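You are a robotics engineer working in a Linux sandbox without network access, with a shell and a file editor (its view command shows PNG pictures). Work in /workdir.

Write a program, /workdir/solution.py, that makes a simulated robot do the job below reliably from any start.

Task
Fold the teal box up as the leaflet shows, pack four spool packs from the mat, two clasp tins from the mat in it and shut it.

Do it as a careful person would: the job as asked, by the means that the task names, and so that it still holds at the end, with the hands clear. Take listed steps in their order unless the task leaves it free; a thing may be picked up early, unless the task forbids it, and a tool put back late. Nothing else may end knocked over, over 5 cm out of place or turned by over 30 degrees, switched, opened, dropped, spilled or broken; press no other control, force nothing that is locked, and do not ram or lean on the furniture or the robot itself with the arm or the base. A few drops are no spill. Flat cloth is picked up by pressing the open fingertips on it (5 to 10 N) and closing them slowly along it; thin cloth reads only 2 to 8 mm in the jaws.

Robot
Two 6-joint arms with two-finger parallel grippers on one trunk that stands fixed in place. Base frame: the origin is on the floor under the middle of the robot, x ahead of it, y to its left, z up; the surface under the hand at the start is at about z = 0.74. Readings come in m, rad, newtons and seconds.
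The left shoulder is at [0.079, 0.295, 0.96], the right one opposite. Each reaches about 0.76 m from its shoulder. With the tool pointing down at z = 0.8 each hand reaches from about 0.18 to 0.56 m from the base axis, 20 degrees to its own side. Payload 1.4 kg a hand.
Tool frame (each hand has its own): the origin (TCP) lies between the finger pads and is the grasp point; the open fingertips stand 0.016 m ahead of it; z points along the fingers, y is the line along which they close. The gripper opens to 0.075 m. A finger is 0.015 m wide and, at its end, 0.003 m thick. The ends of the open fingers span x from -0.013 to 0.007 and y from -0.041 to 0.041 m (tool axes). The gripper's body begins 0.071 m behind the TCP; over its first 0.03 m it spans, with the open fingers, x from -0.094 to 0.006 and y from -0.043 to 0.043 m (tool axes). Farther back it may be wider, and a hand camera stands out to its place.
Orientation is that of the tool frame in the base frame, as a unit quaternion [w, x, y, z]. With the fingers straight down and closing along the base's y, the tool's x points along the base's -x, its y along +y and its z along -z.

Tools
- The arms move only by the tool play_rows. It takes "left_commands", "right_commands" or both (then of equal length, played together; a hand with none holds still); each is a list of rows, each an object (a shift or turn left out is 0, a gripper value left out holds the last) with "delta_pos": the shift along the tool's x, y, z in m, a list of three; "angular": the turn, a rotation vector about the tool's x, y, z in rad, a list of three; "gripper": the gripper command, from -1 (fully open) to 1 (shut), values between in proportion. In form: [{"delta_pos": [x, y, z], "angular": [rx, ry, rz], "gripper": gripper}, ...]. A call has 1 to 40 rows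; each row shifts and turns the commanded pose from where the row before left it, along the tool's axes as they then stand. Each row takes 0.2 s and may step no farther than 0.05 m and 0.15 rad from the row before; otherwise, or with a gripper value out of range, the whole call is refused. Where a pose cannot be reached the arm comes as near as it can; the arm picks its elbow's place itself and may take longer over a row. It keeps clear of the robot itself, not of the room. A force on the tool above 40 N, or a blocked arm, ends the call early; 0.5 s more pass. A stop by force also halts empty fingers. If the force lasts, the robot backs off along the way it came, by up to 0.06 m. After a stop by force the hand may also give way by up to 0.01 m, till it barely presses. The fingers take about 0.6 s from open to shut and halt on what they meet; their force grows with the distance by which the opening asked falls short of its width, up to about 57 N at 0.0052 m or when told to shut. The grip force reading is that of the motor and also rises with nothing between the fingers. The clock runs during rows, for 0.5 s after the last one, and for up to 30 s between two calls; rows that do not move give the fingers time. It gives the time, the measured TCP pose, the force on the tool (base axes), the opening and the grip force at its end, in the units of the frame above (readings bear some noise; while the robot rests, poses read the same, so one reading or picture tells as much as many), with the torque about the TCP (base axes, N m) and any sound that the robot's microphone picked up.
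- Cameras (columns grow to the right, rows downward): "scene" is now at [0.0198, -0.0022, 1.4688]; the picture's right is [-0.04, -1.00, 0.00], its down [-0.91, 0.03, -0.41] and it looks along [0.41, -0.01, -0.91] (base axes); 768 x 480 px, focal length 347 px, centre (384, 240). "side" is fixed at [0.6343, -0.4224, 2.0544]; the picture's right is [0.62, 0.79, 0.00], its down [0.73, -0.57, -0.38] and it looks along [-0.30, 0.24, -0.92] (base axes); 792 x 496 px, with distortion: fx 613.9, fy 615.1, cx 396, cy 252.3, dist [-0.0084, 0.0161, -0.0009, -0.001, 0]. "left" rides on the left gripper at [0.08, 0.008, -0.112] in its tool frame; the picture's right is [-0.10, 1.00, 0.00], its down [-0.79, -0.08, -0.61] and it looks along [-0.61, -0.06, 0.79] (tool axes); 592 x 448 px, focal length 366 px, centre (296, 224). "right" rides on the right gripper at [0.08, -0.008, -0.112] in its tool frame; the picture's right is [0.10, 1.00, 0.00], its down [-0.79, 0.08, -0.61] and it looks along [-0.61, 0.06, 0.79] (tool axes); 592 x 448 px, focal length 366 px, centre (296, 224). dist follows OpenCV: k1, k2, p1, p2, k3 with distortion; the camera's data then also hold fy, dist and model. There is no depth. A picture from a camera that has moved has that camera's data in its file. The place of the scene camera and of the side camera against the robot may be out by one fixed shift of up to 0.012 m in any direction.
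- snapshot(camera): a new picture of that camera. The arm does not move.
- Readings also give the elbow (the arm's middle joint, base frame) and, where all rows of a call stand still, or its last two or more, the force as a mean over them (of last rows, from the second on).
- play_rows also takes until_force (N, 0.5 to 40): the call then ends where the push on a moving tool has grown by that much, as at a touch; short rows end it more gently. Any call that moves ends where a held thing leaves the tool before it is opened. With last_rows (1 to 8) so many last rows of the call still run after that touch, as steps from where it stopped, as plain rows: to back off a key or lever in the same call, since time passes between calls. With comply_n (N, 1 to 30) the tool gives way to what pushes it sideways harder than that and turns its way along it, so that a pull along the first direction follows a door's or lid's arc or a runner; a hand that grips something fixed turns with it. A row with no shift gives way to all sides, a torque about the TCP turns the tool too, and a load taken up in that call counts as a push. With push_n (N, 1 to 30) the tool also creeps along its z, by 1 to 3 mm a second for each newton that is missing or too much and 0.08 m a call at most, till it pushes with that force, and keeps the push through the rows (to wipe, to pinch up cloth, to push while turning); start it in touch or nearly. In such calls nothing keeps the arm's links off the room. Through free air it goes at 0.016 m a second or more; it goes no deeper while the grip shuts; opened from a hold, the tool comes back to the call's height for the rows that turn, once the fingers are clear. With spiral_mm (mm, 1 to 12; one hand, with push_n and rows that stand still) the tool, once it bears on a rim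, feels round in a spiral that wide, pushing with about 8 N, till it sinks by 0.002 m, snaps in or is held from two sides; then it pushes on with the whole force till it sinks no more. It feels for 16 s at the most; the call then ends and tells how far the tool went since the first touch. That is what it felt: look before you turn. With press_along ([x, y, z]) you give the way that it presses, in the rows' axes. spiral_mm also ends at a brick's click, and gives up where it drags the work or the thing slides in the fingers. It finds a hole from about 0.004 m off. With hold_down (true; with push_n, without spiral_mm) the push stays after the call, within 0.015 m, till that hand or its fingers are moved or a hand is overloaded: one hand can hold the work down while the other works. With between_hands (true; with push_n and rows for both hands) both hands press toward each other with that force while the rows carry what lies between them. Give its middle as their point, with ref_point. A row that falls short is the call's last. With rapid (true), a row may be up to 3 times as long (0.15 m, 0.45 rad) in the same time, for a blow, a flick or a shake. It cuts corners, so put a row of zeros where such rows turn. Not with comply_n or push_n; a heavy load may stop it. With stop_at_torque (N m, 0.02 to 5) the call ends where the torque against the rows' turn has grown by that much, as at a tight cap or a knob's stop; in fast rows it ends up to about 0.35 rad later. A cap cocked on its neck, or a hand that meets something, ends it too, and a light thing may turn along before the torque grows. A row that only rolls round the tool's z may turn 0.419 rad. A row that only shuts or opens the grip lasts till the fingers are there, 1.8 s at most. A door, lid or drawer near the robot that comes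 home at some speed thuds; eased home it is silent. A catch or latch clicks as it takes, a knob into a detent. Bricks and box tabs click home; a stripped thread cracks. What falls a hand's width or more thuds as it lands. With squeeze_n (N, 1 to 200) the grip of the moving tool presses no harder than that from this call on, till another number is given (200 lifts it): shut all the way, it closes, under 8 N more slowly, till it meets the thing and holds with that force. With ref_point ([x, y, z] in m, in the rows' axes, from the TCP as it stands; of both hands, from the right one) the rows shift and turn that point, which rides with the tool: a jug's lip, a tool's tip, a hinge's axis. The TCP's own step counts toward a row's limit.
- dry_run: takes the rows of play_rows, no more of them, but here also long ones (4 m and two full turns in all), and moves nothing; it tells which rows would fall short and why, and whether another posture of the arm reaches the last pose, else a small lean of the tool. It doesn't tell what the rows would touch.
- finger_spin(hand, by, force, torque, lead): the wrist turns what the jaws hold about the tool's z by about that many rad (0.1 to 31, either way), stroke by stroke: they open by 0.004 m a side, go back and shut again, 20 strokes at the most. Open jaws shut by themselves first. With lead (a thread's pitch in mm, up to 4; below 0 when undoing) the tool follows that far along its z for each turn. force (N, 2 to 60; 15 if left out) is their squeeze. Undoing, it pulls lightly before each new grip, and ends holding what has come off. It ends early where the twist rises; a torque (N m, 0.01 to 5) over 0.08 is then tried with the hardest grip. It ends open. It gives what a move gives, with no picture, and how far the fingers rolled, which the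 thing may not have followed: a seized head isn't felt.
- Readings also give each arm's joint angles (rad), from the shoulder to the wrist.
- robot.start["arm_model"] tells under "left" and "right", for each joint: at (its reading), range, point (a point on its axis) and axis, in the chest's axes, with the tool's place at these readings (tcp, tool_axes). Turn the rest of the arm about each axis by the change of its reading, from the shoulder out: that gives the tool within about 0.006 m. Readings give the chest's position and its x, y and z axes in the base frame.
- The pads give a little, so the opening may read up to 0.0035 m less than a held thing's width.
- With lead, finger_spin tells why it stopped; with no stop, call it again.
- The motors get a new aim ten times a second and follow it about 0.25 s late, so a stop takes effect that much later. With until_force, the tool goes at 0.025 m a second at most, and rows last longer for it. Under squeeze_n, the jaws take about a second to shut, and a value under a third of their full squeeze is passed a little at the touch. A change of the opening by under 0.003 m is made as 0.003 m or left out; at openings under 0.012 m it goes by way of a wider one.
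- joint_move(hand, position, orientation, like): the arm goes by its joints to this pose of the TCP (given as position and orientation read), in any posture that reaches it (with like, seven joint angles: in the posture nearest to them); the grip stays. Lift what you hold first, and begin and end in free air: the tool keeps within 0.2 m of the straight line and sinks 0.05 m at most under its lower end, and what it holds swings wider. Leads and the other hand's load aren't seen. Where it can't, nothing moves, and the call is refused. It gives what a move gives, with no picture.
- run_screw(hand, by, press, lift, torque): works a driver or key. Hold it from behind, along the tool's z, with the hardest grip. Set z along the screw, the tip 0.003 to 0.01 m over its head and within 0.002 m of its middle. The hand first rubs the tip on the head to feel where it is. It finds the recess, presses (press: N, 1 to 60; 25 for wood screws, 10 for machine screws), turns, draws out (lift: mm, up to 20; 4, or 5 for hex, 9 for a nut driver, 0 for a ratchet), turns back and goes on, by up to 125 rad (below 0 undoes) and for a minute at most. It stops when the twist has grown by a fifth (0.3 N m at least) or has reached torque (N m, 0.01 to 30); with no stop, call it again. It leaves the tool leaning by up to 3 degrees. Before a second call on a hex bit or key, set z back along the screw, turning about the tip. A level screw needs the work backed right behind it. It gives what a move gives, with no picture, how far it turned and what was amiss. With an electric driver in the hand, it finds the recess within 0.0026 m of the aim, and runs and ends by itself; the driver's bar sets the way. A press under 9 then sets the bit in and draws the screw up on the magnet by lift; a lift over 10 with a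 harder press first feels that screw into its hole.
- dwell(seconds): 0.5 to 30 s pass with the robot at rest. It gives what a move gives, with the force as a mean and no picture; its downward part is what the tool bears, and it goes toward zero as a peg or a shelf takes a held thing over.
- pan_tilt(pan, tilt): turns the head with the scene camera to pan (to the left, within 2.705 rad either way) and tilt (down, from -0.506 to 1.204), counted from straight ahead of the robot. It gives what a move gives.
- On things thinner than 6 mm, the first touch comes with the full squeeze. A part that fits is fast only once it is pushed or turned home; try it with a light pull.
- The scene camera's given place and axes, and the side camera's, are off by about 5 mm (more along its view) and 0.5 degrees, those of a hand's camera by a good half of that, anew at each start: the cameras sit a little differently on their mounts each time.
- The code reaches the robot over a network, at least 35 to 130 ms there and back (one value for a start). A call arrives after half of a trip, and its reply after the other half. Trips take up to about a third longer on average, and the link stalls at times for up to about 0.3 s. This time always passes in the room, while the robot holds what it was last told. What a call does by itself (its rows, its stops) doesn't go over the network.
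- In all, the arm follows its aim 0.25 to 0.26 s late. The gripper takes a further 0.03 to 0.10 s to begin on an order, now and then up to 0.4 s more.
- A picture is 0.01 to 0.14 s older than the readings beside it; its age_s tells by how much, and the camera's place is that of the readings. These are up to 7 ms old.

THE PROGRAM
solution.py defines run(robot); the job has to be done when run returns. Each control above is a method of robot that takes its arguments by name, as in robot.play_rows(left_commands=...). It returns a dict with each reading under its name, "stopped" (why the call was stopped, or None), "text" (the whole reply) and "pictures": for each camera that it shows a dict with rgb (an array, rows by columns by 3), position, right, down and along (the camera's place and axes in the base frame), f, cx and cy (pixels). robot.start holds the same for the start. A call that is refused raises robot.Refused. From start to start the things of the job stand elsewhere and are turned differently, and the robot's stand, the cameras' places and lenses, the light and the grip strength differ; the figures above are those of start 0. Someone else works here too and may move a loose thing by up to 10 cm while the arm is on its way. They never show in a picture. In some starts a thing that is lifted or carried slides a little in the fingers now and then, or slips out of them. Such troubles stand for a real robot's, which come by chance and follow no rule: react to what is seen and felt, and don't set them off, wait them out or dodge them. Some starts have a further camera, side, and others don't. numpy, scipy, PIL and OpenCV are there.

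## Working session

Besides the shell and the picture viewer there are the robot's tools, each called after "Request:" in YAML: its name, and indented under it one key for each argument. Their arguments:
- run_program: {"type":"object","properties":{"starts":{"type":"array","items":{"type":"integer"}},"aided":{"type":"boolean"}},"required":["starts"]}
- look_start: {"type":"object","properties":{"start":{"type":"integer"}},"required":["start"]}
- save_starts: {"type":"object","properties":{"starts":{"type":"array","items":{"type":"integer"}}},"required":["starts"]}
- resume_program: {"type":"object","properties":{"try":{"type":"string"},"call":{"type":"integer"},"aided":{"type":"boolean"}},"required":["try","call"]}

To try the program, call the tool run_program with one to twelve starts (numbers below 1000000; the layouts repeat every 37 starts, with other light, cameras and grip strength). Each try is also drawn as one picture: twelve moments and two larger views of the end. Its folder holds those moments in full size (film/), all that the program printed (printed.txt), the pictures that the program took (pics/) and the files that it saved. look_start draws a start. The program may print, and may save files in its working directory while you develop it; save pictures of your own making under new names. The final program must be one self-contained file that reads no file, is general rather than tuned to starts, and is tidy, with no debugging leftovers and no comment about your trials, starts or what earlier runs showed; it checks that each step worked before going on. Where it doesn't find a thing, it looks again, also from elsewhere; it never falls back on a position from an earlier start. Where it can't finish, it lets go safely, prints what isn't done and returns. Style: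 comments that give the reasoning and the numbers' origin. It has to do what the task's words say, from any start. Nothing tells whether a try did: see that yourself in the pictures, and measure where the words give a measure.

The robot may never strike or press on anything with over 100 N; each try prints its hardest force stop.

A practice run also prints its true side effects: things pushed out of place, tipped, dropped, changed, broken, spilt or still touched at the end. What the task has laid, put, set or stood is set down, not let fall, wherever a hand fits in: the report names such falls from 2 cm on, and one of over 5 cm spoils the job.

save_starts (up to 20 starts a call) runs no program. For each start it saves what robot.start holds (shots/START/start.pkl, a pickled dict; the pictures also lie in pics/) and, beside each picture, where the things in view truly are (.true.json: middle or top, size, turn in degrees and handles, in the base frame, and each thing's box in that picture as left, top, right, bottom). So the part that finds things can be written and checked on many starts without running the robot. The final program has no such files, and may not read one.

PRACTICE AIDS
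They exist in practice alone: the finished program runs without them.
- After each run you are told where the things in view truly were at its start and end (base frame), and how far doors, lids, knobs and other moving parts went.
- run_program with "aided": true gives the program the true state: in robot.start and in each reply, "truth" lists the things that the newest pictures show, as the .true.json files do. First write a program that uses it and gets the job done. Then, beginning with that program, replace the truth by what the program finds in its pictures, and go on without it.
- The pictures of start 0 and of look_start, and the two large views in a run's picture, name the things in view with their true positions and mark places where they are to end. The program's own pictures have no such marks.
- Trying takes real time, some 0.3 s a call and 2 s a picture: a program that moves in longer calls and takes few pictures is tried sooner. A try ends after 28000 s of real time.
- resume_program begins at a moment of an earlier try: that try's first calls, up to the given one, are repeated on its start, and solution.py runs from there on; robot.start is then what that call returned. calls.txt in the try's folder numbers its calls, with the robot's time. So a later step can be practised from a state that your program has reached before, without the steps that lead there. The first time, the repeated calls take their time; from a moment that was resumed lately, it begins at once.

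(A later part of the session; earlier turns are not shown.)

```bash
cd /workdir; cat src/p4* src/p5*
```

```text
# ---------------------------------------------------------------------- items

MAT, MAT_HALF = 0.005, np.array([0.088, 0.135])  # its thickness and half sides


def pinkness(rgb):
    """About 0.4 on the spools' thread, 0.1 at most on all else."""
    r, g, b = np.moveaxis(rgb.astype(np.float32), -1, 0)
    return np.maximum(r - g, 0) / (r + g + b + 30)


def lightness(rgb):
    """A logarithm, so that contrasts are the same in sun and shade."""
    return np.log(rgb.astype(np.float32).mean(axis=-1) + 20)


def spool_marks(along):
    """Points on the upper side of a pack's two spools (0.029 across, side by side along x)."""
    return [(middle + 0.0135 * np.sin(a), y, 0.0145 + 0.0135 * np.cos(a))
            for middle in (-0.0145, 0.0145) for a in (-0.9, -0.3, 0.3, 0.9) for y in along]


def border_marks(x, y, z):
    """Points along a rectangle of these half sides."""
    return [(a * x, b * y, z) for s in (-1, 1) for k in (-0.7, 0, 0.7) for a, b in ((s, k), (k, s))]


# A thing is told by a feature that is high at some marks on it and low at others: a pack by the
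# thread that shows on both sides of its 0.019 band, a tin by the 0.028 x 0.016 label on its grey
# round lid. It is gripped across its width, along x. least is about what empty places score at the most.
Kind = namedtuple('Kind', 'name width length height rounding feature high low least')
PACK = Kind('spool pack', 0.058, 0.044, 0.029, 0, pinkness, spool_marks((-0.0125, 0.0125)),
            spool_marks((-0.006, 0.006)) + [(x, y, 0.022) for x in (-0.035, 0.035) for y in (-0.0125, 0.0125)] * 2, 0.03)
TIN = Kind('clasp tin', 0.043, 0.043, 0.023, 0.0215, lightness, border_marks(0.0115, 0.0058, 0.023),
           border_marks(0.0172, 0.0112, 0.023), 0.22)
DARK_MAT = Kind('mat', *MAT_HALF * 2, MAT, 0, lightness,
                *([mark for off in (0.003, 0.01) for mark in border_marks(*MAT_HALF + s * off, 0)] for s in (1, -1)), 0)
Item = namedtuple('Item', 'kind x y yaw foot')


def distance(item, other):
    return np.hypot(item.x - other.x, item.y - other.y)


def from_item(item, points):
    kind, local = item.kind, (points - (item.x, item.y, TABLE + item.foot)) @ turn(UP, item.yaw)
    beyond = np.maximum(abs(local[..., :2]) - (kind.width / 2, kind.length / 2) + kind.rounding, 0)
    return np.maximum(np.hypot(beyond[..., 0], beyond[..., 1]) - kind.rounding, local[..., 2] - kind.height)


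def match(view, kind, xs, ys, yaws, foot):
    """Contrast between a kind's high and low marks, for each turn and place."""
    distance = np.linalg.norm(view.place - (xs.mean(), ys.mean(), TABLE))
    image = cv2.GaussianBlur(kind.feature(view.rgb), (0, 0), 0.001 * view.f / distance)
    scores = []
    for yaw in yaws:
        high, low = (np.array([view.from_above(image, xs + x, ys + y, foot + z)
                               for x, y, z in np.array(marks) @ turn(UP, yaw).T]) for marks in (kind.high, kind.low))
        scores.append(high.mean(axis=0) - low.mean(axis=0) - low.std(axis=0) - 0.25 * high.std(axis=0))
    if not kind.rounding:
        return np.array(scores)
    # In shade or glare the label hardly stands out from the glossy lid, but the lid's round outline does.
    inside, outside = (np.array([view.from_above(image, xs + x, ys + y, foot + kind.height)
                                 for x, y in ray(np.arange(0, 360, 24)).T * (kind.rounding + off)])
                       for off in (-0.004, 0.0045))
    return np.array(scores) + np.maximum(abs((inside - outside).mean(axis=0)) - (inside - outside).std(axis=0), 0)


def pinpoint(view, item, within):
    """The item's best fit near where it was thought to be, and its contrast there."""
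    for reach, turns in ((within, 18), (within / 4, 6)):
        steps = np.linspace(-1, 1, 13)
        xs, ys, yaws = item.x + steps * reach, item.y + steps * reach, item.yaw + steps[::2] * turns
        scores = match(view, item.kind, xs, ys, yaws, item.foot)
        k, i, j = np.unravel_index(scores.argmax(), scores.shape)
        item = item._replace(x=xs[i], y=ys[j], yaw=yaws[k])
    return item, scores.max()


def find(view, kind, count, xs, ys, foot_at, taken=()):
    """Up to count things of a kind, best first, but none where one is taken already."""
    yaws = np.arange(0, 180, 15)
    scores = match(view, kind, xs, ys, yaws, MAT)
    best, found = scores.max(axis=0), []
    for other in taken:
        best[np.hypot(xs[:, None] - other.x, ys - other.y) < 0.036] = -1
    for _ in range(count + 2):
        i, j = np.unravel_index(best.argmax(), best.shape)
        found.append(pinpoint(view, Item(kind, xs[i], ys[j], yaws[scores[:, i, j].argmax()], foot_at(xs[i], ys[j])), 0.008))
        best[np.hypot(xs[:, None] - xs[i], ys - ys[j]) < 0.036] = -1
    return [item for item, score in sorted(found, key=lambda fit: -fit[1])[:count] if score > kind.least]


# ---------------------------------------------------------------------- bench

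ORDER = [(PACK, 4), (TIN, 2)]
HEAD_PANS, HEAD_TILT = (-0.15, 0.25, -0.55), 1.08  # the first one shows the table between both shoulders
# What to expect of an arm's errors (task: 2 to 6 degrees, some mm); the shoulder always hangs a little.
USUAL_ERRORS = np.r_[0, -0.02, np.zeros(13)]
ERROR_SPREAD = np.repeat([0.06, 0.02, 0.01, 0.004], [6, 3, 3, 3])
REPEAT_SPREAD = np.repeat([0.003, 0.0009], 3)  # play and friction leave this much (rad, m) of a pose to chance


def hand_in_space(aim):
    balls = hand_balls(aim.gap)
    return aim.p + balls[:, :3] @ aim.R.T, balls[:, 3]


class Bench:
    """The table and what is on it, as the pictures have shown it, and the arms' ways over it."""

    def __init__(self, robot):
        self.robot, self.rig = robot, Rig(robot)
        self.arms = self.rig.arms
        self.eye = np.zeros(3), np.eye(3)  # the head camera's shift and turn from where it is said to be
        self.box, self.items, self.packed = None, [], []
        self.misses = []  # the steps that did not work, and how they were tried
        self.edge = self.leaflet = self.mat = self.pan = None

    # Pictures

    def picture(self, camera):
        return self.robot.snapshot(camera=camera)['pictures'][camera]

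    def turn_head(self, pan):
        self.rig.take(self.robot.pan_tilt(pan=pan, tilt=HEAD_TILT))

    def head_view(self):
        view = View(self.picture('scene'))
        view.place, view.axes = view.place + self.eye[0], view.axes @ self.eye[1]
        for side, arm in self.arms.items():
            view.hide_balls(*arm_balls(side, arm.true_angles(arm.q)))
            view.hide_balls(*hand_in_space(arm.pose()))
            view.hide_balls(np.linspace(*forward(side, arm.q)[2][1:3], 7), np.full(7, 0.045))
        return self.hide_others(view)

    def hand_view(self, arm, picture, q, shrink=1):
        view = View(picture, *arm.lens_at(q), shrink)
        p, R = arm.tips_at(q)[:2]
        outline = np.array([(-0.006, 0.006), (0.012, 0.006), (0.045, -0.075), (-0.006, -0.075)])
        for s in (-1, 1):
            view.hide_polygon(p + np.c_[np.full(4, 0.012), s * (outline[:, 0] + arm.opening / 2), outline[:, 1]] @ R.T)
        view.known[int(0.72 * len(view.known)):] = 0  # the gripper's rail
        return self.hide_others(view)

    def hide_others(self, view):
        """The leaflet's drawings are teal too, and packed items cover the card."""
        if self.leaflet is not None:
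            foot, right, left = self.leaflet
            view.hide_polygon(np.array([(foot + 0.12 * up, y, TABLE + up) for y, up in (
                (right, 0.012), (left, 0.012), (left, 0.4), (right, 0.4))]))
        for item in self.packed:
            view.hide_balls(frame_of(self.box).place([(item.x, item.y, 0.018)]), [0.03])
        return view

    # The first look

    def survey(self):
        self.rig.swing({side: [PARKED[side]] for side in SIDES})
        for self.pan in HEAD_PANS:
            self.turn_head(self.pan)
            view = self.head_view()
            self.box = search_box(view, dict.fromkeys(HINGED, 0), range(-180, 180, 30))
            if self.box and view.overlap(self.box)[0] > 0.8:
                break
        else:
            raise GiveUp('the flat blank is not to be seen')
        place, axes = view.place, view.axes
        view.crop_to(frame_of(self.box).place(box_points(self.box)), 8)
        fit_camera(view, self.box, (2, 2, 1, 1, 1), (0.009, 0.007))
        self.eye = view.place - place, axes.T @ view.axes
        self.find_furniture(view)
        self.find_items(view)
        self.find_mat(view)

    def find_furniture(self, view):
        x, y = self.box['x'], self.box['y']
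        # The table's edge runs along y: it is the first step in colour that most columns share.
        xs = np.arange(x - 0.05, 0.17, -0.002)
        top = cv2.GaussianBlur(view.from_above(view.rgb, xs, y + np.arange(-0.38, 0.38, 0.002)).astype(float), (0, 0), 1)
        steps = np.median(abs(top[4:] - top[:-4]).sum(axis=2), axis=1)
        self.edge = xs[3:][np.argmax(np.r_[steps, 99] > 40)]
        # The leaflet's foot is 0.033 nearer than its lowest drawings seem to lie on the table.
        count, labels, stats, _ = cv2.connectedComponentsWithStats((view.teal > 0.5).astype(np.uint8))
        areas = stats[1:, cv2.CC_STAT_AREA]
        drawings = [view.on_level(np.argwhere(labels == k + 1)[:, ::-1])
                    for k in range(count - 1) if 40 < areas[k] < areas.max() / 4]
        lowest = sorted((d for d in drawings if d[:, 0].min() > x + 0.15), key=lambda d: d[:, 0].min())[:3]
        if lowest:
            points = np.vstack(lowest)
            self.leaflet = points[:, 0].min() - 0.033, points[:, 1].min() - 0.06, points[:, 1].max() + 0.09

    def find_mat(self, view):
        """It lies under the items, whose rows run along it."""
        if len(self.items) > 3:
            places = np.array([item[1:3] for item in self.items])
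            along = np.linalg.svd(places - places.mean(axis=0))[2][0]
            mat = Item(DARK_MAT, *places.mean(axis=0), bearing(along) + 90, 0)
            self.mat = pinpoint(view, pinpoint(view, mat, 0.04)[0], 0.012)[0]

    def find_items(self, view):
        """The items that are not yet in the box."""
        far = self.leaflet[0] + 0.06 if self.leaflet else 0.8
        xs, ys = np.arange(self.edge, far, 0.004), np.arange(self.box['y'] - 0.1, 0.45, 0.004)
        self.items, taken = [], list(map(self.on_table, self.packed))
        for kind, count in ORDER:
            count -= sum(item.kind is kind for item in self.packed)
            self.items += find(view, kind, count, xs, ys, self.foot_at, taken + self.items) if count else []

    def on_table(self, item):
        """An item of the box's frame in the base frame."""
        x, y, _ = frame_of(self.box).place((item.x, item.y, 0))
        return item._replace(x=x, y=y, yaw=item.yaw + self.box['yaw'])

    def in_box(self, item):
        x, y, _ = frame_of(self.box).local((item.x, item.y, TABLE))
        return item._replace(x=x, y=y, yaw=item.yaw - self.box['yaw'])

    # Room

    def from_mat(self, points):
        if self.mat is None:
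            return np.ones(points.shape[:-1])
        return (abs(Frame(*self.mat[1:4]).local(points)[..., :2]) - MAT_HALF).max(axis=-1)

    def from_base(self, points):
        return (abs(frame_of(self.box).local(points)[..., :2]) - (SIDE_HINGE, FRONT_HINGE)).max(axis=-1)

    def foot_at(self, x, y):
        point = np.array([x, y, TABLE])
        return MAT if self.from_mat(point) < 0 else BOARD if self.from_base(point) < 0 else 0

    def footing(self, points):
        """How far points are from leaving the bare table."""
        return np.minimum(points[..., 0] - self.edge, self.from_mat(points))

    def room(self, points, but=None):
        """Distance from the robot's body, the leaflet and the loose items."""
        (x, y, z), room = np.moveaxis(points, -1, 0), from_body(points)
        if self.leaflet:
            foot, right, left = self.leaflet
            room = np.minimum(room, np.maximum(foot + 0.12 * (z - TABLE) - x, np.maximum(right - y, y - left)))
        for item in self.items:
            if item is not but:
                room = np.minimum(room, from_item(item, points))
        return room

    # Moving through free air

    def travel(self, side, q, gap=None, states=(), wanted=0.02):
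        """Swing an arm to a posture, by way of higher ones if the straight way is not clear."""
        arm, other = self.arms[side], self.arms[SIDES[side == 'left']]
        card = cKDTree(np.vstack([frame_of(state).place(box_points(state)) for state in (self.box, *states)]))
        others = [arm_balls(other.side, posture) for posture in (other.q_sent, other.true_angles(other.q))]
        span = max(arm.gap, gap or 0)

        def clearance(posture):
            centres, radii = hand_in_space(arm.tips_at(posture)._replace(gap=span))
            room = np.minimum(self.room(centres), np.minimum(card.query(centres)[0], centres[:, 2] - TABLE))
            return min((room - radii).min(), body_room(side, posture, hull(span)),
                       *(apart(arm_balls(side, posture), balls) for balls in others))

        def vias(posture):
            p, R = arm.tips_at(posture)[:2]
            inward = (SHOULDER[side] - p) * (1, 1, 0)
            higher = [arm.rough(p + UP * up + inward * back, R) for up, back in ((0.05, 0), (0.1, 0.1), (0.17, 0.2))]
            tucked = np.r_[posture[0], -0.25, 0.05, 1.4, 0, posture[5]]
            return [[]] + [[via] for via in higher if joint_slack(via) > 0] + [[tucked]]

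        def length(route):
            return np.linalg.norm(np.diff([arm.q_wanted] + route, axis=0) * (3, 3, 3, 1, 1, 0.5), axis=1).sum()

        def least(route):
            return min(clearance(between) for a, b in zip([arm.q_wanted] + route, route)
                       for between in np.linspace(a, b, int(abs(b - a).max() / 0.07) + 3)[1:])

        wanted = min(wanted, clearance(arm.q_wanted) - 0.002, clearance(q) - 0.002)
        tried = []
        for route in sorted((a + b + [q] for a, b in product(vias(arm.q_wanted), vias(q))), key=length):
            tried.append((least(route), route))
            if tried[-1][0] >= wanted:
                break
        self.rig.swing({side: max(tried, key=lambda pair: pair[0])[1]}, gap)

    def park(self, states=()):
        """The hand that is nearer to its own side goes first."""
        for side in sorted(SIDES, key=lambda side: abs(self.arms[side].q[0] - PARKED[side][0])):
            for _ in range(3):
                if abs(self.arms[side].q_wanted - PARKED[side]).max() > 0.01:
                    try:
                        self.travel(side, PARKED[side], states=states, wanted=0.03)
                        self.rig.sync(side)
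                    except Setback:
                        self.back_off()

    def back_off(self):
        """After a stroke went wrong: let go, and draw the fingers out the way they point."""
        for side, arm in self.arms.items():
            p, R = arm.pose()[:2]
            if p[2] < TABLE + 0.2:
                arm.settle()
                arm.gap = arm.opening
                for aim in (Aim(p, R, min(WIDE, arm.opening + 0.03)), Aim(p - R[:, 2] * 0.04 + UP * 0.01, R),
                            Aim(p - R[:, 2] * 0.05 + UP * 0.06, R)):
                    try:
                        self.rig.go({side: [aim]}, squeeze_n=200)
                    except Setback:
                        continue

    # Keeping track of the box

    def look(self, expected=None):
        """Park and fit the box anew; expected: the angles that the last stroke was to leave."""
        before, self.box = self.box, {**self.box, **(expected or {})}
        moved = {name: before[name] for name in expected or () if name in PANELS}
        self.park([before])
        for pan in (self.pan, *HEAD_PANS):
            if pan != self.pan:
                self.turn_head(pan)
            view = self.head_view()
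            state = refit_box(view, self.box, moved)
            if view.overlap(state)[0] < 0.85:
                found = search_box(view, state, state['yaw'] + np.array([-40, -20, 0, 20, 40]))
                state = min(state, refit_box(view, found or state, {name: before[name] for name in HINGED}),
                            key=lambda fit: misfit_of(view, fit))
            if pan != self.pan:
                self.turn_head(self.pan)
            if view.overlap(state)[0] > 0.7:
                self.box = state
                self.find_items(view)
                return view
        raise GiveUp('the box is not to be seen')

    def box_shift(self):
        """How far the box is from where it was, seen past the arms."""
        view = self.head_view()
        view.crop_to(frame_of(self.box).place(box_points(self.box)), 48)
        found = fit_box(view, self.box, {'x': 0.03, 'y': 0.03, 'yaw': 10}, (8, 8, 8, 4, 4, 2, 2))
        return np.hypot(found['x'] - self.box['x'], found['y'] - self.box['y'])

    # Calibration

    def sighting_postures(self, arm, count):
        """Postures, as unlike as may be, from which the hand camera sees many corners of the blank."""
        chance, n = np.random.default_rng(0), 8000
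        p = np.c_[chance.uniform(0.25, 0.6, n), self.box['y'] + chance.uniform(-0.3, 0.5, n),
                  TABLE + chance.uniform(0.075, 0.15, n)]
        R = (Rotation.from_rotvec(chance.uniform(-0.75, 0.75, (n, 3)) * (1, 1, 0))
             * Rotation.from_rotvec(chance.uniform(-np.pi, np.pi, (n, 1)) * UP)).as_matrix() @ upright(-X)
        q, balls = arm.rough(p, R), hand_balls(0)
        centres = p[:, None] + balls[:, :3] @ R.transpose(0, 2, 1)
        # As yet the hand may be 0.03 from where it is thought to be.
        free = (np.minimum(self.room(centres) - 0.035, centres[..., 2] - TABLE - 0.065) - balls[:, 3]).min(axis=1) > 0
        corners = frame_of(self.box).place(np.vstack([np.pad(panel.outline[panel.cut], ((0, 0), (0, 1)))
                                                      for panel in PANELS.values()]))
        seen = (corners - (p + R @ (LENS_PLACE[arm.side] - UP * TIP))[:, None]) @ (R @ LENS_AXES[arm.side])
        across, down = (seen[..., k] / np.maximum(seen[..., 2], 0.001) for k in (0, 1))
        in_view = ((abs(across) < 0.75) & (down > -0.56) & (down < np.minimum(0.2, 0.8 * abs(across) - 0.2))
                   & (seen[..., 2] < 0.45)).sum(axis=1) * (free & (joint_slack(q) > 0.15))
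        q, weights = q[in_view >= min(14, in_view.max() * 0.7)], np.array([2, 2, 2, 1, 1, 0.7])
        chosen = [q[np.linalg.norm(q[:, 4:], axis=1).argmin()]]
        while len(chosen) < count:
            chosen.append(q[cdist(q * weights, np.array(chosen) * weights).min(axis=1).argmax()])
        for k in range(1, count):  # on to the nearest each time
            chosen[k:] = sorted(chosen[k:], key=lambda posture: abs(posture - chosen[k - 1]).max())
        return chosen

    def calibrate(self, arm):
        """Fit the arm's errors to where its camera is found to be, over the flat blank."""
        def sight(q, picture, cells):
            view = self.hand_view(arm, picture, q, shrink=2)
            view.crop_to(frame_of(self.box).place(box_points(self.box)), 40)
            spread = np.linalg.inv(fit_camera(view, self.box, cells)) + np.diag(REPEAT_SPREAD ** 2)
            return q, view.place, view.axes, np.linalg.cholesky(np.linalg.inv(spread)).T

        def misses(errors):
            return np.array([weight @ np.r_[rotvec(lens[1].T @ axes), place - lens[0]]
                             for q, place, axes, weight in sightings for lens in [arm.lens_at(q, errors)]])

        def residuals(errors):
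            miss = misses(errors)
            damping = (1 + np.square(miss).sum(axis=1, keepdims=True) / 20) ** 0.35  # a bad fit counts less
            return np.r_[(miss / damping).ravel(), (errors - USUAL_ERRORS) / ERROR_SPREAD]

        def update():
            arm.errors = least_squares(residuals, arm.errors, x_scale=ERROR_SPREAD, max_nfev=15).x

        shots, sightings = [], []
        for q in self.sighting_postures(arm, 16):
            try:
                self.travel(arm.side, q, gap=0, wanted=0.045)
            except Setback:
                self.back_off()
                continue
            shots.append((arm.links(), self.picture(arm.side)))
            sightings.append(sight(*shots[-1], (8, 8, 8, 8, 4, 4, 2)))
            update()
        if len(shots) < 10:
            return False
        sightings = [sight(*shot, (4, 2, 2, 1, 1)) for shot in shots]
        update()
        self.park()
        return np.median(np.linalg.norm(misses(arm.errors), axis=1)) < 8
```

```bash
cd /workdir; cat src/p6* src/p9*
```

```text
# ------------------------------------------------------------------- planning

# A step is a stroke for one or two hands, written in the box's frame. ways lists for each hand how
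# it may stand to the work, casts which arms may take the parts, leaves the state it is to leave.
Step = namedtuple('Step', 'name stroke ways casts leaves')
# cost: how much less a way is liked; flip: which way along a hinge the camera points.
Way = namedtuple('Way', 'cost flip lean spot', defaults=(1, 0, None))
Choice = namedtuple('Choice', 'score margin pose cast ways')
EITHER_HAND, EITHER_WAY_ROUND = [('right',), ('left',)], [('right', 'left'), ('left', 'right')]


class Understudy:
    """Stands in for a hand while a stroke is planned: it notes each aim and always gets there."""

    def __init__(self, way, cast, script):
        self.way, self.cast, self.script, self.aim = way, cast, script, None

    def come(self, aim):
        self.go([aim])

    def go(self, aims, partner=None, **_):
        if partner:
            self.cast[self is self.cast[0]].go([partner])
        for aim in aims:
            self.aim = aim._replace(gap=self.aim.gap) if aim.gap is None else aim
            self.script.append([hand.aim for hand in self.cast])

    def pose(self):
        return self.aim

    def relax(self):
        pass

    def clicks(self):
        return 2


class Hand:
    """A hand at work on the box; its aims and poses are in the box's frame."""

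    def __init__(self, bench, side, way, cast, wary):
        self.bench, self.arm, self.way, self.cast, self.wary = bench, bench.arms[side], way, cast, wary
        self.frame, self.aim, self.worked = frame_of(bench.box), None, False

    def come(self, aim):
        self.bench.travel(self.arm.side, self.arm.solve(self.frame.outward(aim)), aim.gap)
        self.bench.rig.sync(self.arm.side)
        first, self.aim = not any(hand.aim for hand in self.cast), aim
        if first and self.wary and self.bench.box_shift() > 0.012:
            raise Setback('the box seems to have been moved')

    def go(self, aims, partner=None, **options):
        """partner: an aim for the other hand, reached at the same time."""
        self.worked = True
        moves = {self: aims, self.cast[self is self.cast[0]]: [partner]} if partner else {self: aims}
        self.bench.rig.go({hand.arm.side: [self.frame.outward(aim) for aim in own] for hand, own in moves.items()},
                          **options)
        for hand, own in moves.items():
            hand.aim = own[-1]

    def pose(self):
        return self.frame.inward(self.arm.pose())

    def relax(self):
        """End a squeeze: the next opening counts from where the jaws are."""
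        self.arm.gap = self.arm.opening

    def clicks(self):
        return self.bench.rig.heard.count('click')


def rehearse(step, ways):
    """The stroke as a list of moments, each with the aim of every hand (None while it is parked)."""
    cast, script = [], []
    cast += [Understudy(way, cast, script) for way in ways]
    step.stroke(*cast)
    return script


def key_moments(script):
    def differ(a, b):
        if a is None or b is None:
            return a is not b
        return np.linalg.norm(a.p - b.p) > 0.012 or abs(a.R - b.R).max() > 0.1 or abs(a.push - b.push).max() > 4

    keys = [0]
    for k, moment in enumerate(script):
        if any(map(differ, moment, script[keys[-1]])):
            keys.append(k)
    return keys


def placed(points, poses):
    """Points of the box's frame in the base frame, for an array of box poses (x, y, yaw)."""
    turns = Rotation.from_rotvec(np.radians(poses[:, 2:]) * UP).as_matrix()
    return np.c_[poses[:, :2], np.full(len(poses), TABLE)][:, None] + points @ turns.transpose(0, 2, 1), turns


# A margin of 1 is ample: 0.12 rad to the joints' limits, 0.015 m of room, 0.02 m to the table's edge.

def rate_hand(bench, arm, aims, poses):
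    """For each pose of the box: the hand's margin, and a cost if its springs are too soft for a push."""
    aims = list({id(aim): aim for aim in aims if aim}.values())
    p, turns = placed(np.array([aim.p for aim in aims]), poses)
    q = arm.rough(p, turns[:, None] @ np.array([aim.R for aim in aims]))
    margins, costs = joint_slack(q).min(axis=1) / 0.12, np.zeros(len(poses))
    within = margins > 0
    if within.any():
        hulls = np.array([hull(aim.gap) for aim in aims])
        balls = placed(np.vstack([aim.p + own[:, :3] @ aim.R.T for aim, own in zip(aims, hulls)]), poses[within])[0]
        room = (bench.room(balls) - hulls[..., 3].ravel()).min(axis=1)
        margins[within] = np.minimum(margins[within], room / 0.015)
        # A hand that touches down or presses needs the table under it, for a hard push under each fingertip.
        feet = [tip for aim in aims for s in ((-0.5, 0.5) if aim.push[2] < -6 else (0,))
                for tip in [aim.p + aim.R[:, 1] * aim.gap * s] if tip[2] < 0.005 or aim.push[2] < -2.5]
        if feet:
            footing = bench.footing(placed(np.array(feet), poses[within])[0]).min(axis=1)
            margins[within] = np.minimum(margins[within], footing / 0.02)
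    within, hard = margins > 0, [k for k, aim in enumerate(aims) if np.linalg.norm(aim.push[:3]) > 2]
    if within.any():
        q = q[within]
        if hard:
            pushes = np.array([aims[k].push for k in hard]).reshape(-1, 3) @ turns[within].transpose(0, 2, 1)
            windup, share = strain(arm.side, q[:, hard] + arm.errors[:6], pushes.reshape(-1, len(hard), 6))
            costs[within] = np.clip(1.5 * (share.max(axis=1) - 0.9), 0, 0.8)
            q[:, hard] += windup
        margins[within] = np.minimum(margins[within], body_room(arm.side, q, hulls).min(axis=1) / 0.01)
    return margins, costs


def box_margins(bench, poses):
    """The box has to lie on the table, clear of the robot, the mat, the items and the leaflet."""
    points = box_points(bench.box)
    corners = cv2.convexHull(points[:, :2].astype(np.float32))[:, 0]
    rim = surface_grid(corners, 0.03)
    rim = placed(rim[[cv2.pointPolygonTest(corners, p[:2].tolist(), True) < 0.002 for p in rim]], poses)[0]
    weight = placed(points.mean(axis=0)[None], poses)[0][:, 0]
    # Its walls are too high to pass under the robot's platform, whose place in the pictures may be 0.012 out.
    room = np.min([bench.room(rim), bench.from_mat(rim), rim[..., 0] - BODY_FRONT - 0.008], axis=0)
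    return np.minimum(room.min(axis=1) / 0.015, (weight[:, 0] - bench.edge - 0.035) / 0.02)


def arms_margin(one, other):
    """Of two arms' balls at the same moments; the robot keeps their commanded poses apart."""
    return min([apart(a, b) for own, others in zip(one, other) if own and others for a, b in zip(own, others)],
               default=1) / 0.02


def worth(margin):
    return np.minimum(margin, 1) + 0.15 * np.clip(margin - 1, 0, 1)


def pose_of(state):
    return np.array([state['x'], state['y'], state['yaw']])


def remoteness(poses, pose):
    """A degree of turn counts like 0.003 m."""
    return np.linalg.norm((poses - pose) * (1, 1, 0.003), axis=-1)


class Prospects:
    """How well a step can be done with the box at each of some poses; limits: the box's own margins."""

    def __init__(self, bench, step, poses, limits=9):
        self.bench, self.step, self.poses = bench, step, poses
        usual = [ways[0] for ways in step.ways]
        keys = key_moments(rehearse(step, usual))
        self.parts = [[[script[k][role] for k in keys] for way in ways
                       for script in [rehearse(step, usual[:role] + [way] + usual[role + 1:])]]
                      for role, ways in enumerate(step.ways)]
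        # ratings[cast][role][way] holds margins and costs; bounds leave out that the arms may be in each other's way.
        self.ratings, self.bounds = [[] for _ in step.casts], np.full((len(step.casts), len(poses)), np.inf)
        for cast, ratings, bound in zip(step.casts, self.ratings, self.bounds):
            for side, ways, part in zip(cast, step.ways, self.parts):
                rating, useful = np.zeros((len(ways), 2, len(poses))), bound > -1
                for way, aims, own in zip(ways, part, rating) if useful.any() else ():
                    own[:, useful] = rate_hand(bench, bench.arms[side], aims, poses[useful])
                    own[0] = np.minimum(own[0], limits)
                    own[1] += way.cost + self.grudge(side, way) * (not ratings)
                ratings.append(rating)
                merits = np.where(rating[:, 0] > 0, worth(rating[:, 0]) - rating[:, 1], -np.inf)
                bound[:] = np.minimum(bound, merits.max(axis=0))

    def grudge(self, side, way):
        """Where the step has failed, it is better done another way, and in the end somewhere else."""
        return sum((remoteness(self.poses, miss.pose) < 0.05)
                   * (0.3 if (miss.cast[0], miss.ways[0].flip) == (side, way.flip) else 0.1)
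                   for name, miss in self.bench.misses if name == self.step.name)

    def bodies(self, side, aims, pose):
        """The arm's balls at each moment, as commanded and as it truly stands."""
        arm, frame, found = self.bench.arms[side], Frame(*pose), {None: None}
        for aim in aims:
            if aim and id(aim) not in found:
                p, R, _, push = frame.outward(aim)
                q = arm.rough(p, R)
                found[id(aim)] = arm_balls(side, q + strain(side, q, push)[0]), arm_balls(side, q + arm.errors[:6])
        return [found[aim and id(aim)] for aim in aims]

    def best(self, costs=0):
        """The best pose with cast and ways; costs go with the poses."""
        step, bounds = self.step, self.bounds - costs
        best = Choice(-np.inf, -9, None, None, None)
        for flat in np.argsort(-bounds.ravel())[:60]:
            c, n = divmod(flat, len(self.poses))
            if bounds[c, n] <= best.score + 0.02:
                break
            cast, pose = step.casts[c], self.poses[n]
            ranked = [sorted(((margin, cost, w) for w, (margin, cost) in enumerate(rating[..., n]) if margin > 0),
                             key=lambda pick: pick[1] - worth(pick[0]))[:count]
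                      for rating, count in zip(self.ratings[c], (3, 24))]
            bodies = [{w: self.bodies(side, part[w], pose) for *_, w in own}
                      for side, part, own in zip(cast, self.parts, ranked) if len(cast) > 1]
            for margins, own_costs, chosen in (zip(*picks) for picks in product(*ranked)):
                margin, cost = min(margins), sum(own_costs) + self.bounds[c, n] - bounds[c, n]
                if bodies and worth(margin) - cost > best.score:
                    margin = min(margin, arms_margin(*(own[w] for own, w in zip(bodies, chosen))))
                if margin > 0 and worth(margin) - cost > best.score:
                    best = Choice(worth(margin) - cost, margin, pose, cast, [own[w] for own, w in zip(step.ways, chosen)])
        return best


def destinations(bench):
    """Poses that the box may be slid to, their margins, and whether one slide takes it there."""
    here = pose_of(bench.box)
    mover = slide(bench.box, here)
    yaws = np.arange(-64, 65, 8) if mover.name == 'carry' else here[2:]
    poses = np.vstack([here, *product(np.arange(bench.edge + 0.05, 0.6, 0.015), np.arange(-0.44, 0.03, 0.025), yaws)])
    room = box_margins(bench, poses)
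    kept = np.r_[True, room[1:] > 0.3]
    poses, room = poses[kept], room[kept]
    # The way there has to be clear, and one grip has to reach both its ends.
    passing = np.min([box_margins(bench, here + (poses - here) * k) for k in (0.3, 0.6)], axis=0)
    grips = np.array([rate_hand(bench, bench.arms[side], [aim for aim, in rehearse(mover, [way])], poses)[0]
                      for side in SIDES for way in mover.ways[0]])
    direct = (np.minimum(grips, grips[:, :1]).max(axis=0) > 0.25) & (passing > min(room[0], 0.2) - 0.1)
    return poses[1:], room[1:], direct[1:]


def plan(bench, steps, may_move):
    """Gives the step to do now and how: one of these, or one that slides the box to a better place for one."""
    here = pose_of(bench.box)
    staying = sorted(((step, Prospects(bench, step, here[None]).best()) for step in steps), key=lambda pair: -pair[1].score)
    best = staying[0][1]
    if best.score > 0.55 or not may_move:
        return staying[0]
    poses, room, direct = destinations(bench)
    for step, _ in staying if direct.any() else ():
        prospects = Prospects(bench, step, poses, room + 0.3)
        costs = 0.25 + 0.6 * remoteness(poses, here) + 0.3 * ~direct + abs(poses[:, 2]) / 800
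        # A place that serves other steps as well saves a slide.
        good = np.argsort(costs - prospects.bounds.max(axis=0))[:200]
        for other in steps:
            if other is not step:
                costs[good] -= 0.1 * np.clip(Prospects(bench, other, poses[good]).bounds.max(axis=0) / 0.7, 0, 1)
        best = max(best, prospects.best(costs), key=lambda choice: choice.score)
        if best.score > 0.45:
            break
    if best is staying[0][1]:
        return staying[0]
    mover = slide(bench.box, poses[direct][remoteness(poses[direct], best.pose).argmin()])
    return mover, Prospects(bench, mover, here[None]).best()


# -------------------------------------------------------------------- the job

WALLS, WINGS = ([f'{end} {part}' for end in ENDS] for part in ('wall', 'wing'))
EARS = [f'{end} {which} ear' for which in ('front', 'back') for end in ENDS]


def perform(bench, step, choice, wary):
    cast = []
    cast += [Hand(bench, side, way, cast, wary) for side, way in zip(choice.cast, choice.ways)]
    try:
        step.stroke(*cast)
        done = True
    except Setback as setback:
        print(f'{step.name}: {setback}')
        bench.back_off()
        done = False
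    bench.look(step.leaves if done or any(hand.worked for hand in cast) else None)
    return done or any(hand.worked for hand in cast)


def keep_at(bench, due, what):
    """Do the steps that due(state, tries) lists, in any order, till it lists none.

    tries counts for each step how often in a row it has been done to little avail.
    """
    tries, slides, wary = Counter(), 0, True
    for _ in range(60):
        steps = due(bench.box, tries)
        if not steps:
            return
        if max(tries.values(), default=0) > 9:
            break
        step, choice = plan(bench, steps, may_move=slides < 4)
        if choice.cast is None:
            break
        before = bench.box
        wary = perform(bench, step, choice, wary)
        slides = slides + 1 if step not in steps else 0
        if wary and step in steps:
            gained = sum(bench.box[name] - before[name] for name, angle in step.leaves.items() if angle >= 0)
            tries[step.name] = 0 if gained > 8 and before.get(step.name, 90) < 60 else tries[step.name] + 1
            if gained < 2.5:
                bench.misses.append((step.name, choice))
    raise GiveUp(what)


def calibrate(bench):
    """Has to be done anew if the blank was moved meanwhile."""
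    for arm in bench.arms.values():
        for _ in range(3):
            before = pose_of(bench.box)
            fits = bench.calibrate(arm)
            bench.look()
            if fits and remoteness(pose_of(bench.box), before) < 0.005:
                break
        else:
            raise GiveUp(f'the {arm.side} arm cannot be calibrated')


def raise_sides(bench):
    """They cannot be bent again once the ears are in, and the front only locks if they stand well."""
    keep_at(bench, lambda state, tries: [outer_panel(name, state, tries[name]) for name in WALLS
                                         if state[name] < 83 - 2.5 * tries[name]], 'the side walls are not up')


def fold_ears(bench):
    keep_at(bench, lambda state, tries: [fold_ear(name, state, tries[name]) for name in EARS
                                         if state[name] < 82 - 3 * tries[name]], 'the ears are not folded in')


def lock_front(bench):
    def due(state, tries):
        wall, top = state['front wall'], state['wall top'] + state['inner wall']
        if wall > STANDING:  # it springs back unless a tab has caught; each of the two clicks as it does
            return [] if bench.rig.heard.count('click') >= 2 or tries['tabs'] >= 3 else [seat_front(state)]
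        if top < 20 and wall < 20:
            return [crease_wall_top(state)]
        return [tuck_front(state) if wall > 30 and top > 50 - 3 * tries['front wall'] else fold_front_over(state)]

    keep_at(bench, due, 'the front wall is not locked')


def crease_lid(bench):
    """The wings and the flap can only be bent while the table backs the lid. The flap comes last,
    as a hand at work on a wing may brush it."""
    def due(state, tries):
        wings = [name for name in WINGS if state[name] < 85 - tries[name]]
        return [outer_panel(name, state, tries[name]) for name in wings or ['flap'] * bool(state['flap'] < 52)]

    keep_at(bench, due, 'the wings and the flap are not folded')


def raise_back(bench):
    keep_at(bench, lambda state, tries: [raise_back_wall(state)] if state['back wall'] < 25 else [],
            'the back wall is not up')


def arrived(bench, view, place, laid):
    """An item is seen on its place, or it was laid there, out of sight, and shows nowhere else."""
    kind = place.kind
    own = [item for item in bench.items if item.kind is kind]
    plain = sum(pinpoint(view, item, 0.004)[1] > 1.5 * kind.least for item in own)
    due = sum(other.kind is kind for other in PLACES) - sum(other.kind is kind for other in bench.packed)
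    return any(distance(bench.in_box(item), place) < 0.015 for item in own) or laid and plain < due


def pack(bench):
    wary = True
    for _ in range(40):
        if len(bench.packed) == len(PLACES):
            return
        step, choice = plan(bench, [loading()], may_move=True)
        if choice.cast is None:
            break
        if step.name != 'packing':
            perform(bench, step, choice, False)
            continue
        transfer = Packer(bench).next_transfer()
        if transfer is None:
            bench.misses += [(step.name, choice)] * 3
            bench.look()
            continue
        place, laid = bench.in_box(transfer.end.item), True
        try:
            move_item(bench, transfer, wary)
        except Setback as setback:
            print(f'{place.kind.name}: {setback}')
            bench.back_off()
            bench.misses.append(('transfer', transfer))
            laid = False
        view = bench.look()
        wary = all(distance(item, transfer.start.item) > 0.005 for item in bench.items)
        if place.foot == BOARD and arrived(bench, view, place, laid):
            bench.packed.append(place)
            bench.find_items(view)
    raise GiveUp(f'only {len(bench.packed)} of the {len(PLACES)} items are packed')


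def shut(bench):
    def due(state, tries):
        down = state['back wall'] > 80 and state['back wall'] + state['lid'] > 177 - tries['lid']
        return [] if down else [shut_lid(state, bench.packed)]

    keep_at(bench, due, 'the lid is not shut')


STAGES = [Bench.survey, calibrate, raise_sides, fold_ears, lock_front, crease_lid, raise_back, pack, shut]


def run(robot):
    bench = Bench(robot)
    try:
        for stage in STAGES:
            stage(bench)
        print('The box is folded, packed and shut.')
    except (GiveUp, Setback, robot.Refused) as reason:
        bench.back_off()
        if bench.box:
            bench.park()
        print(f'Not done: {reason}.')
```

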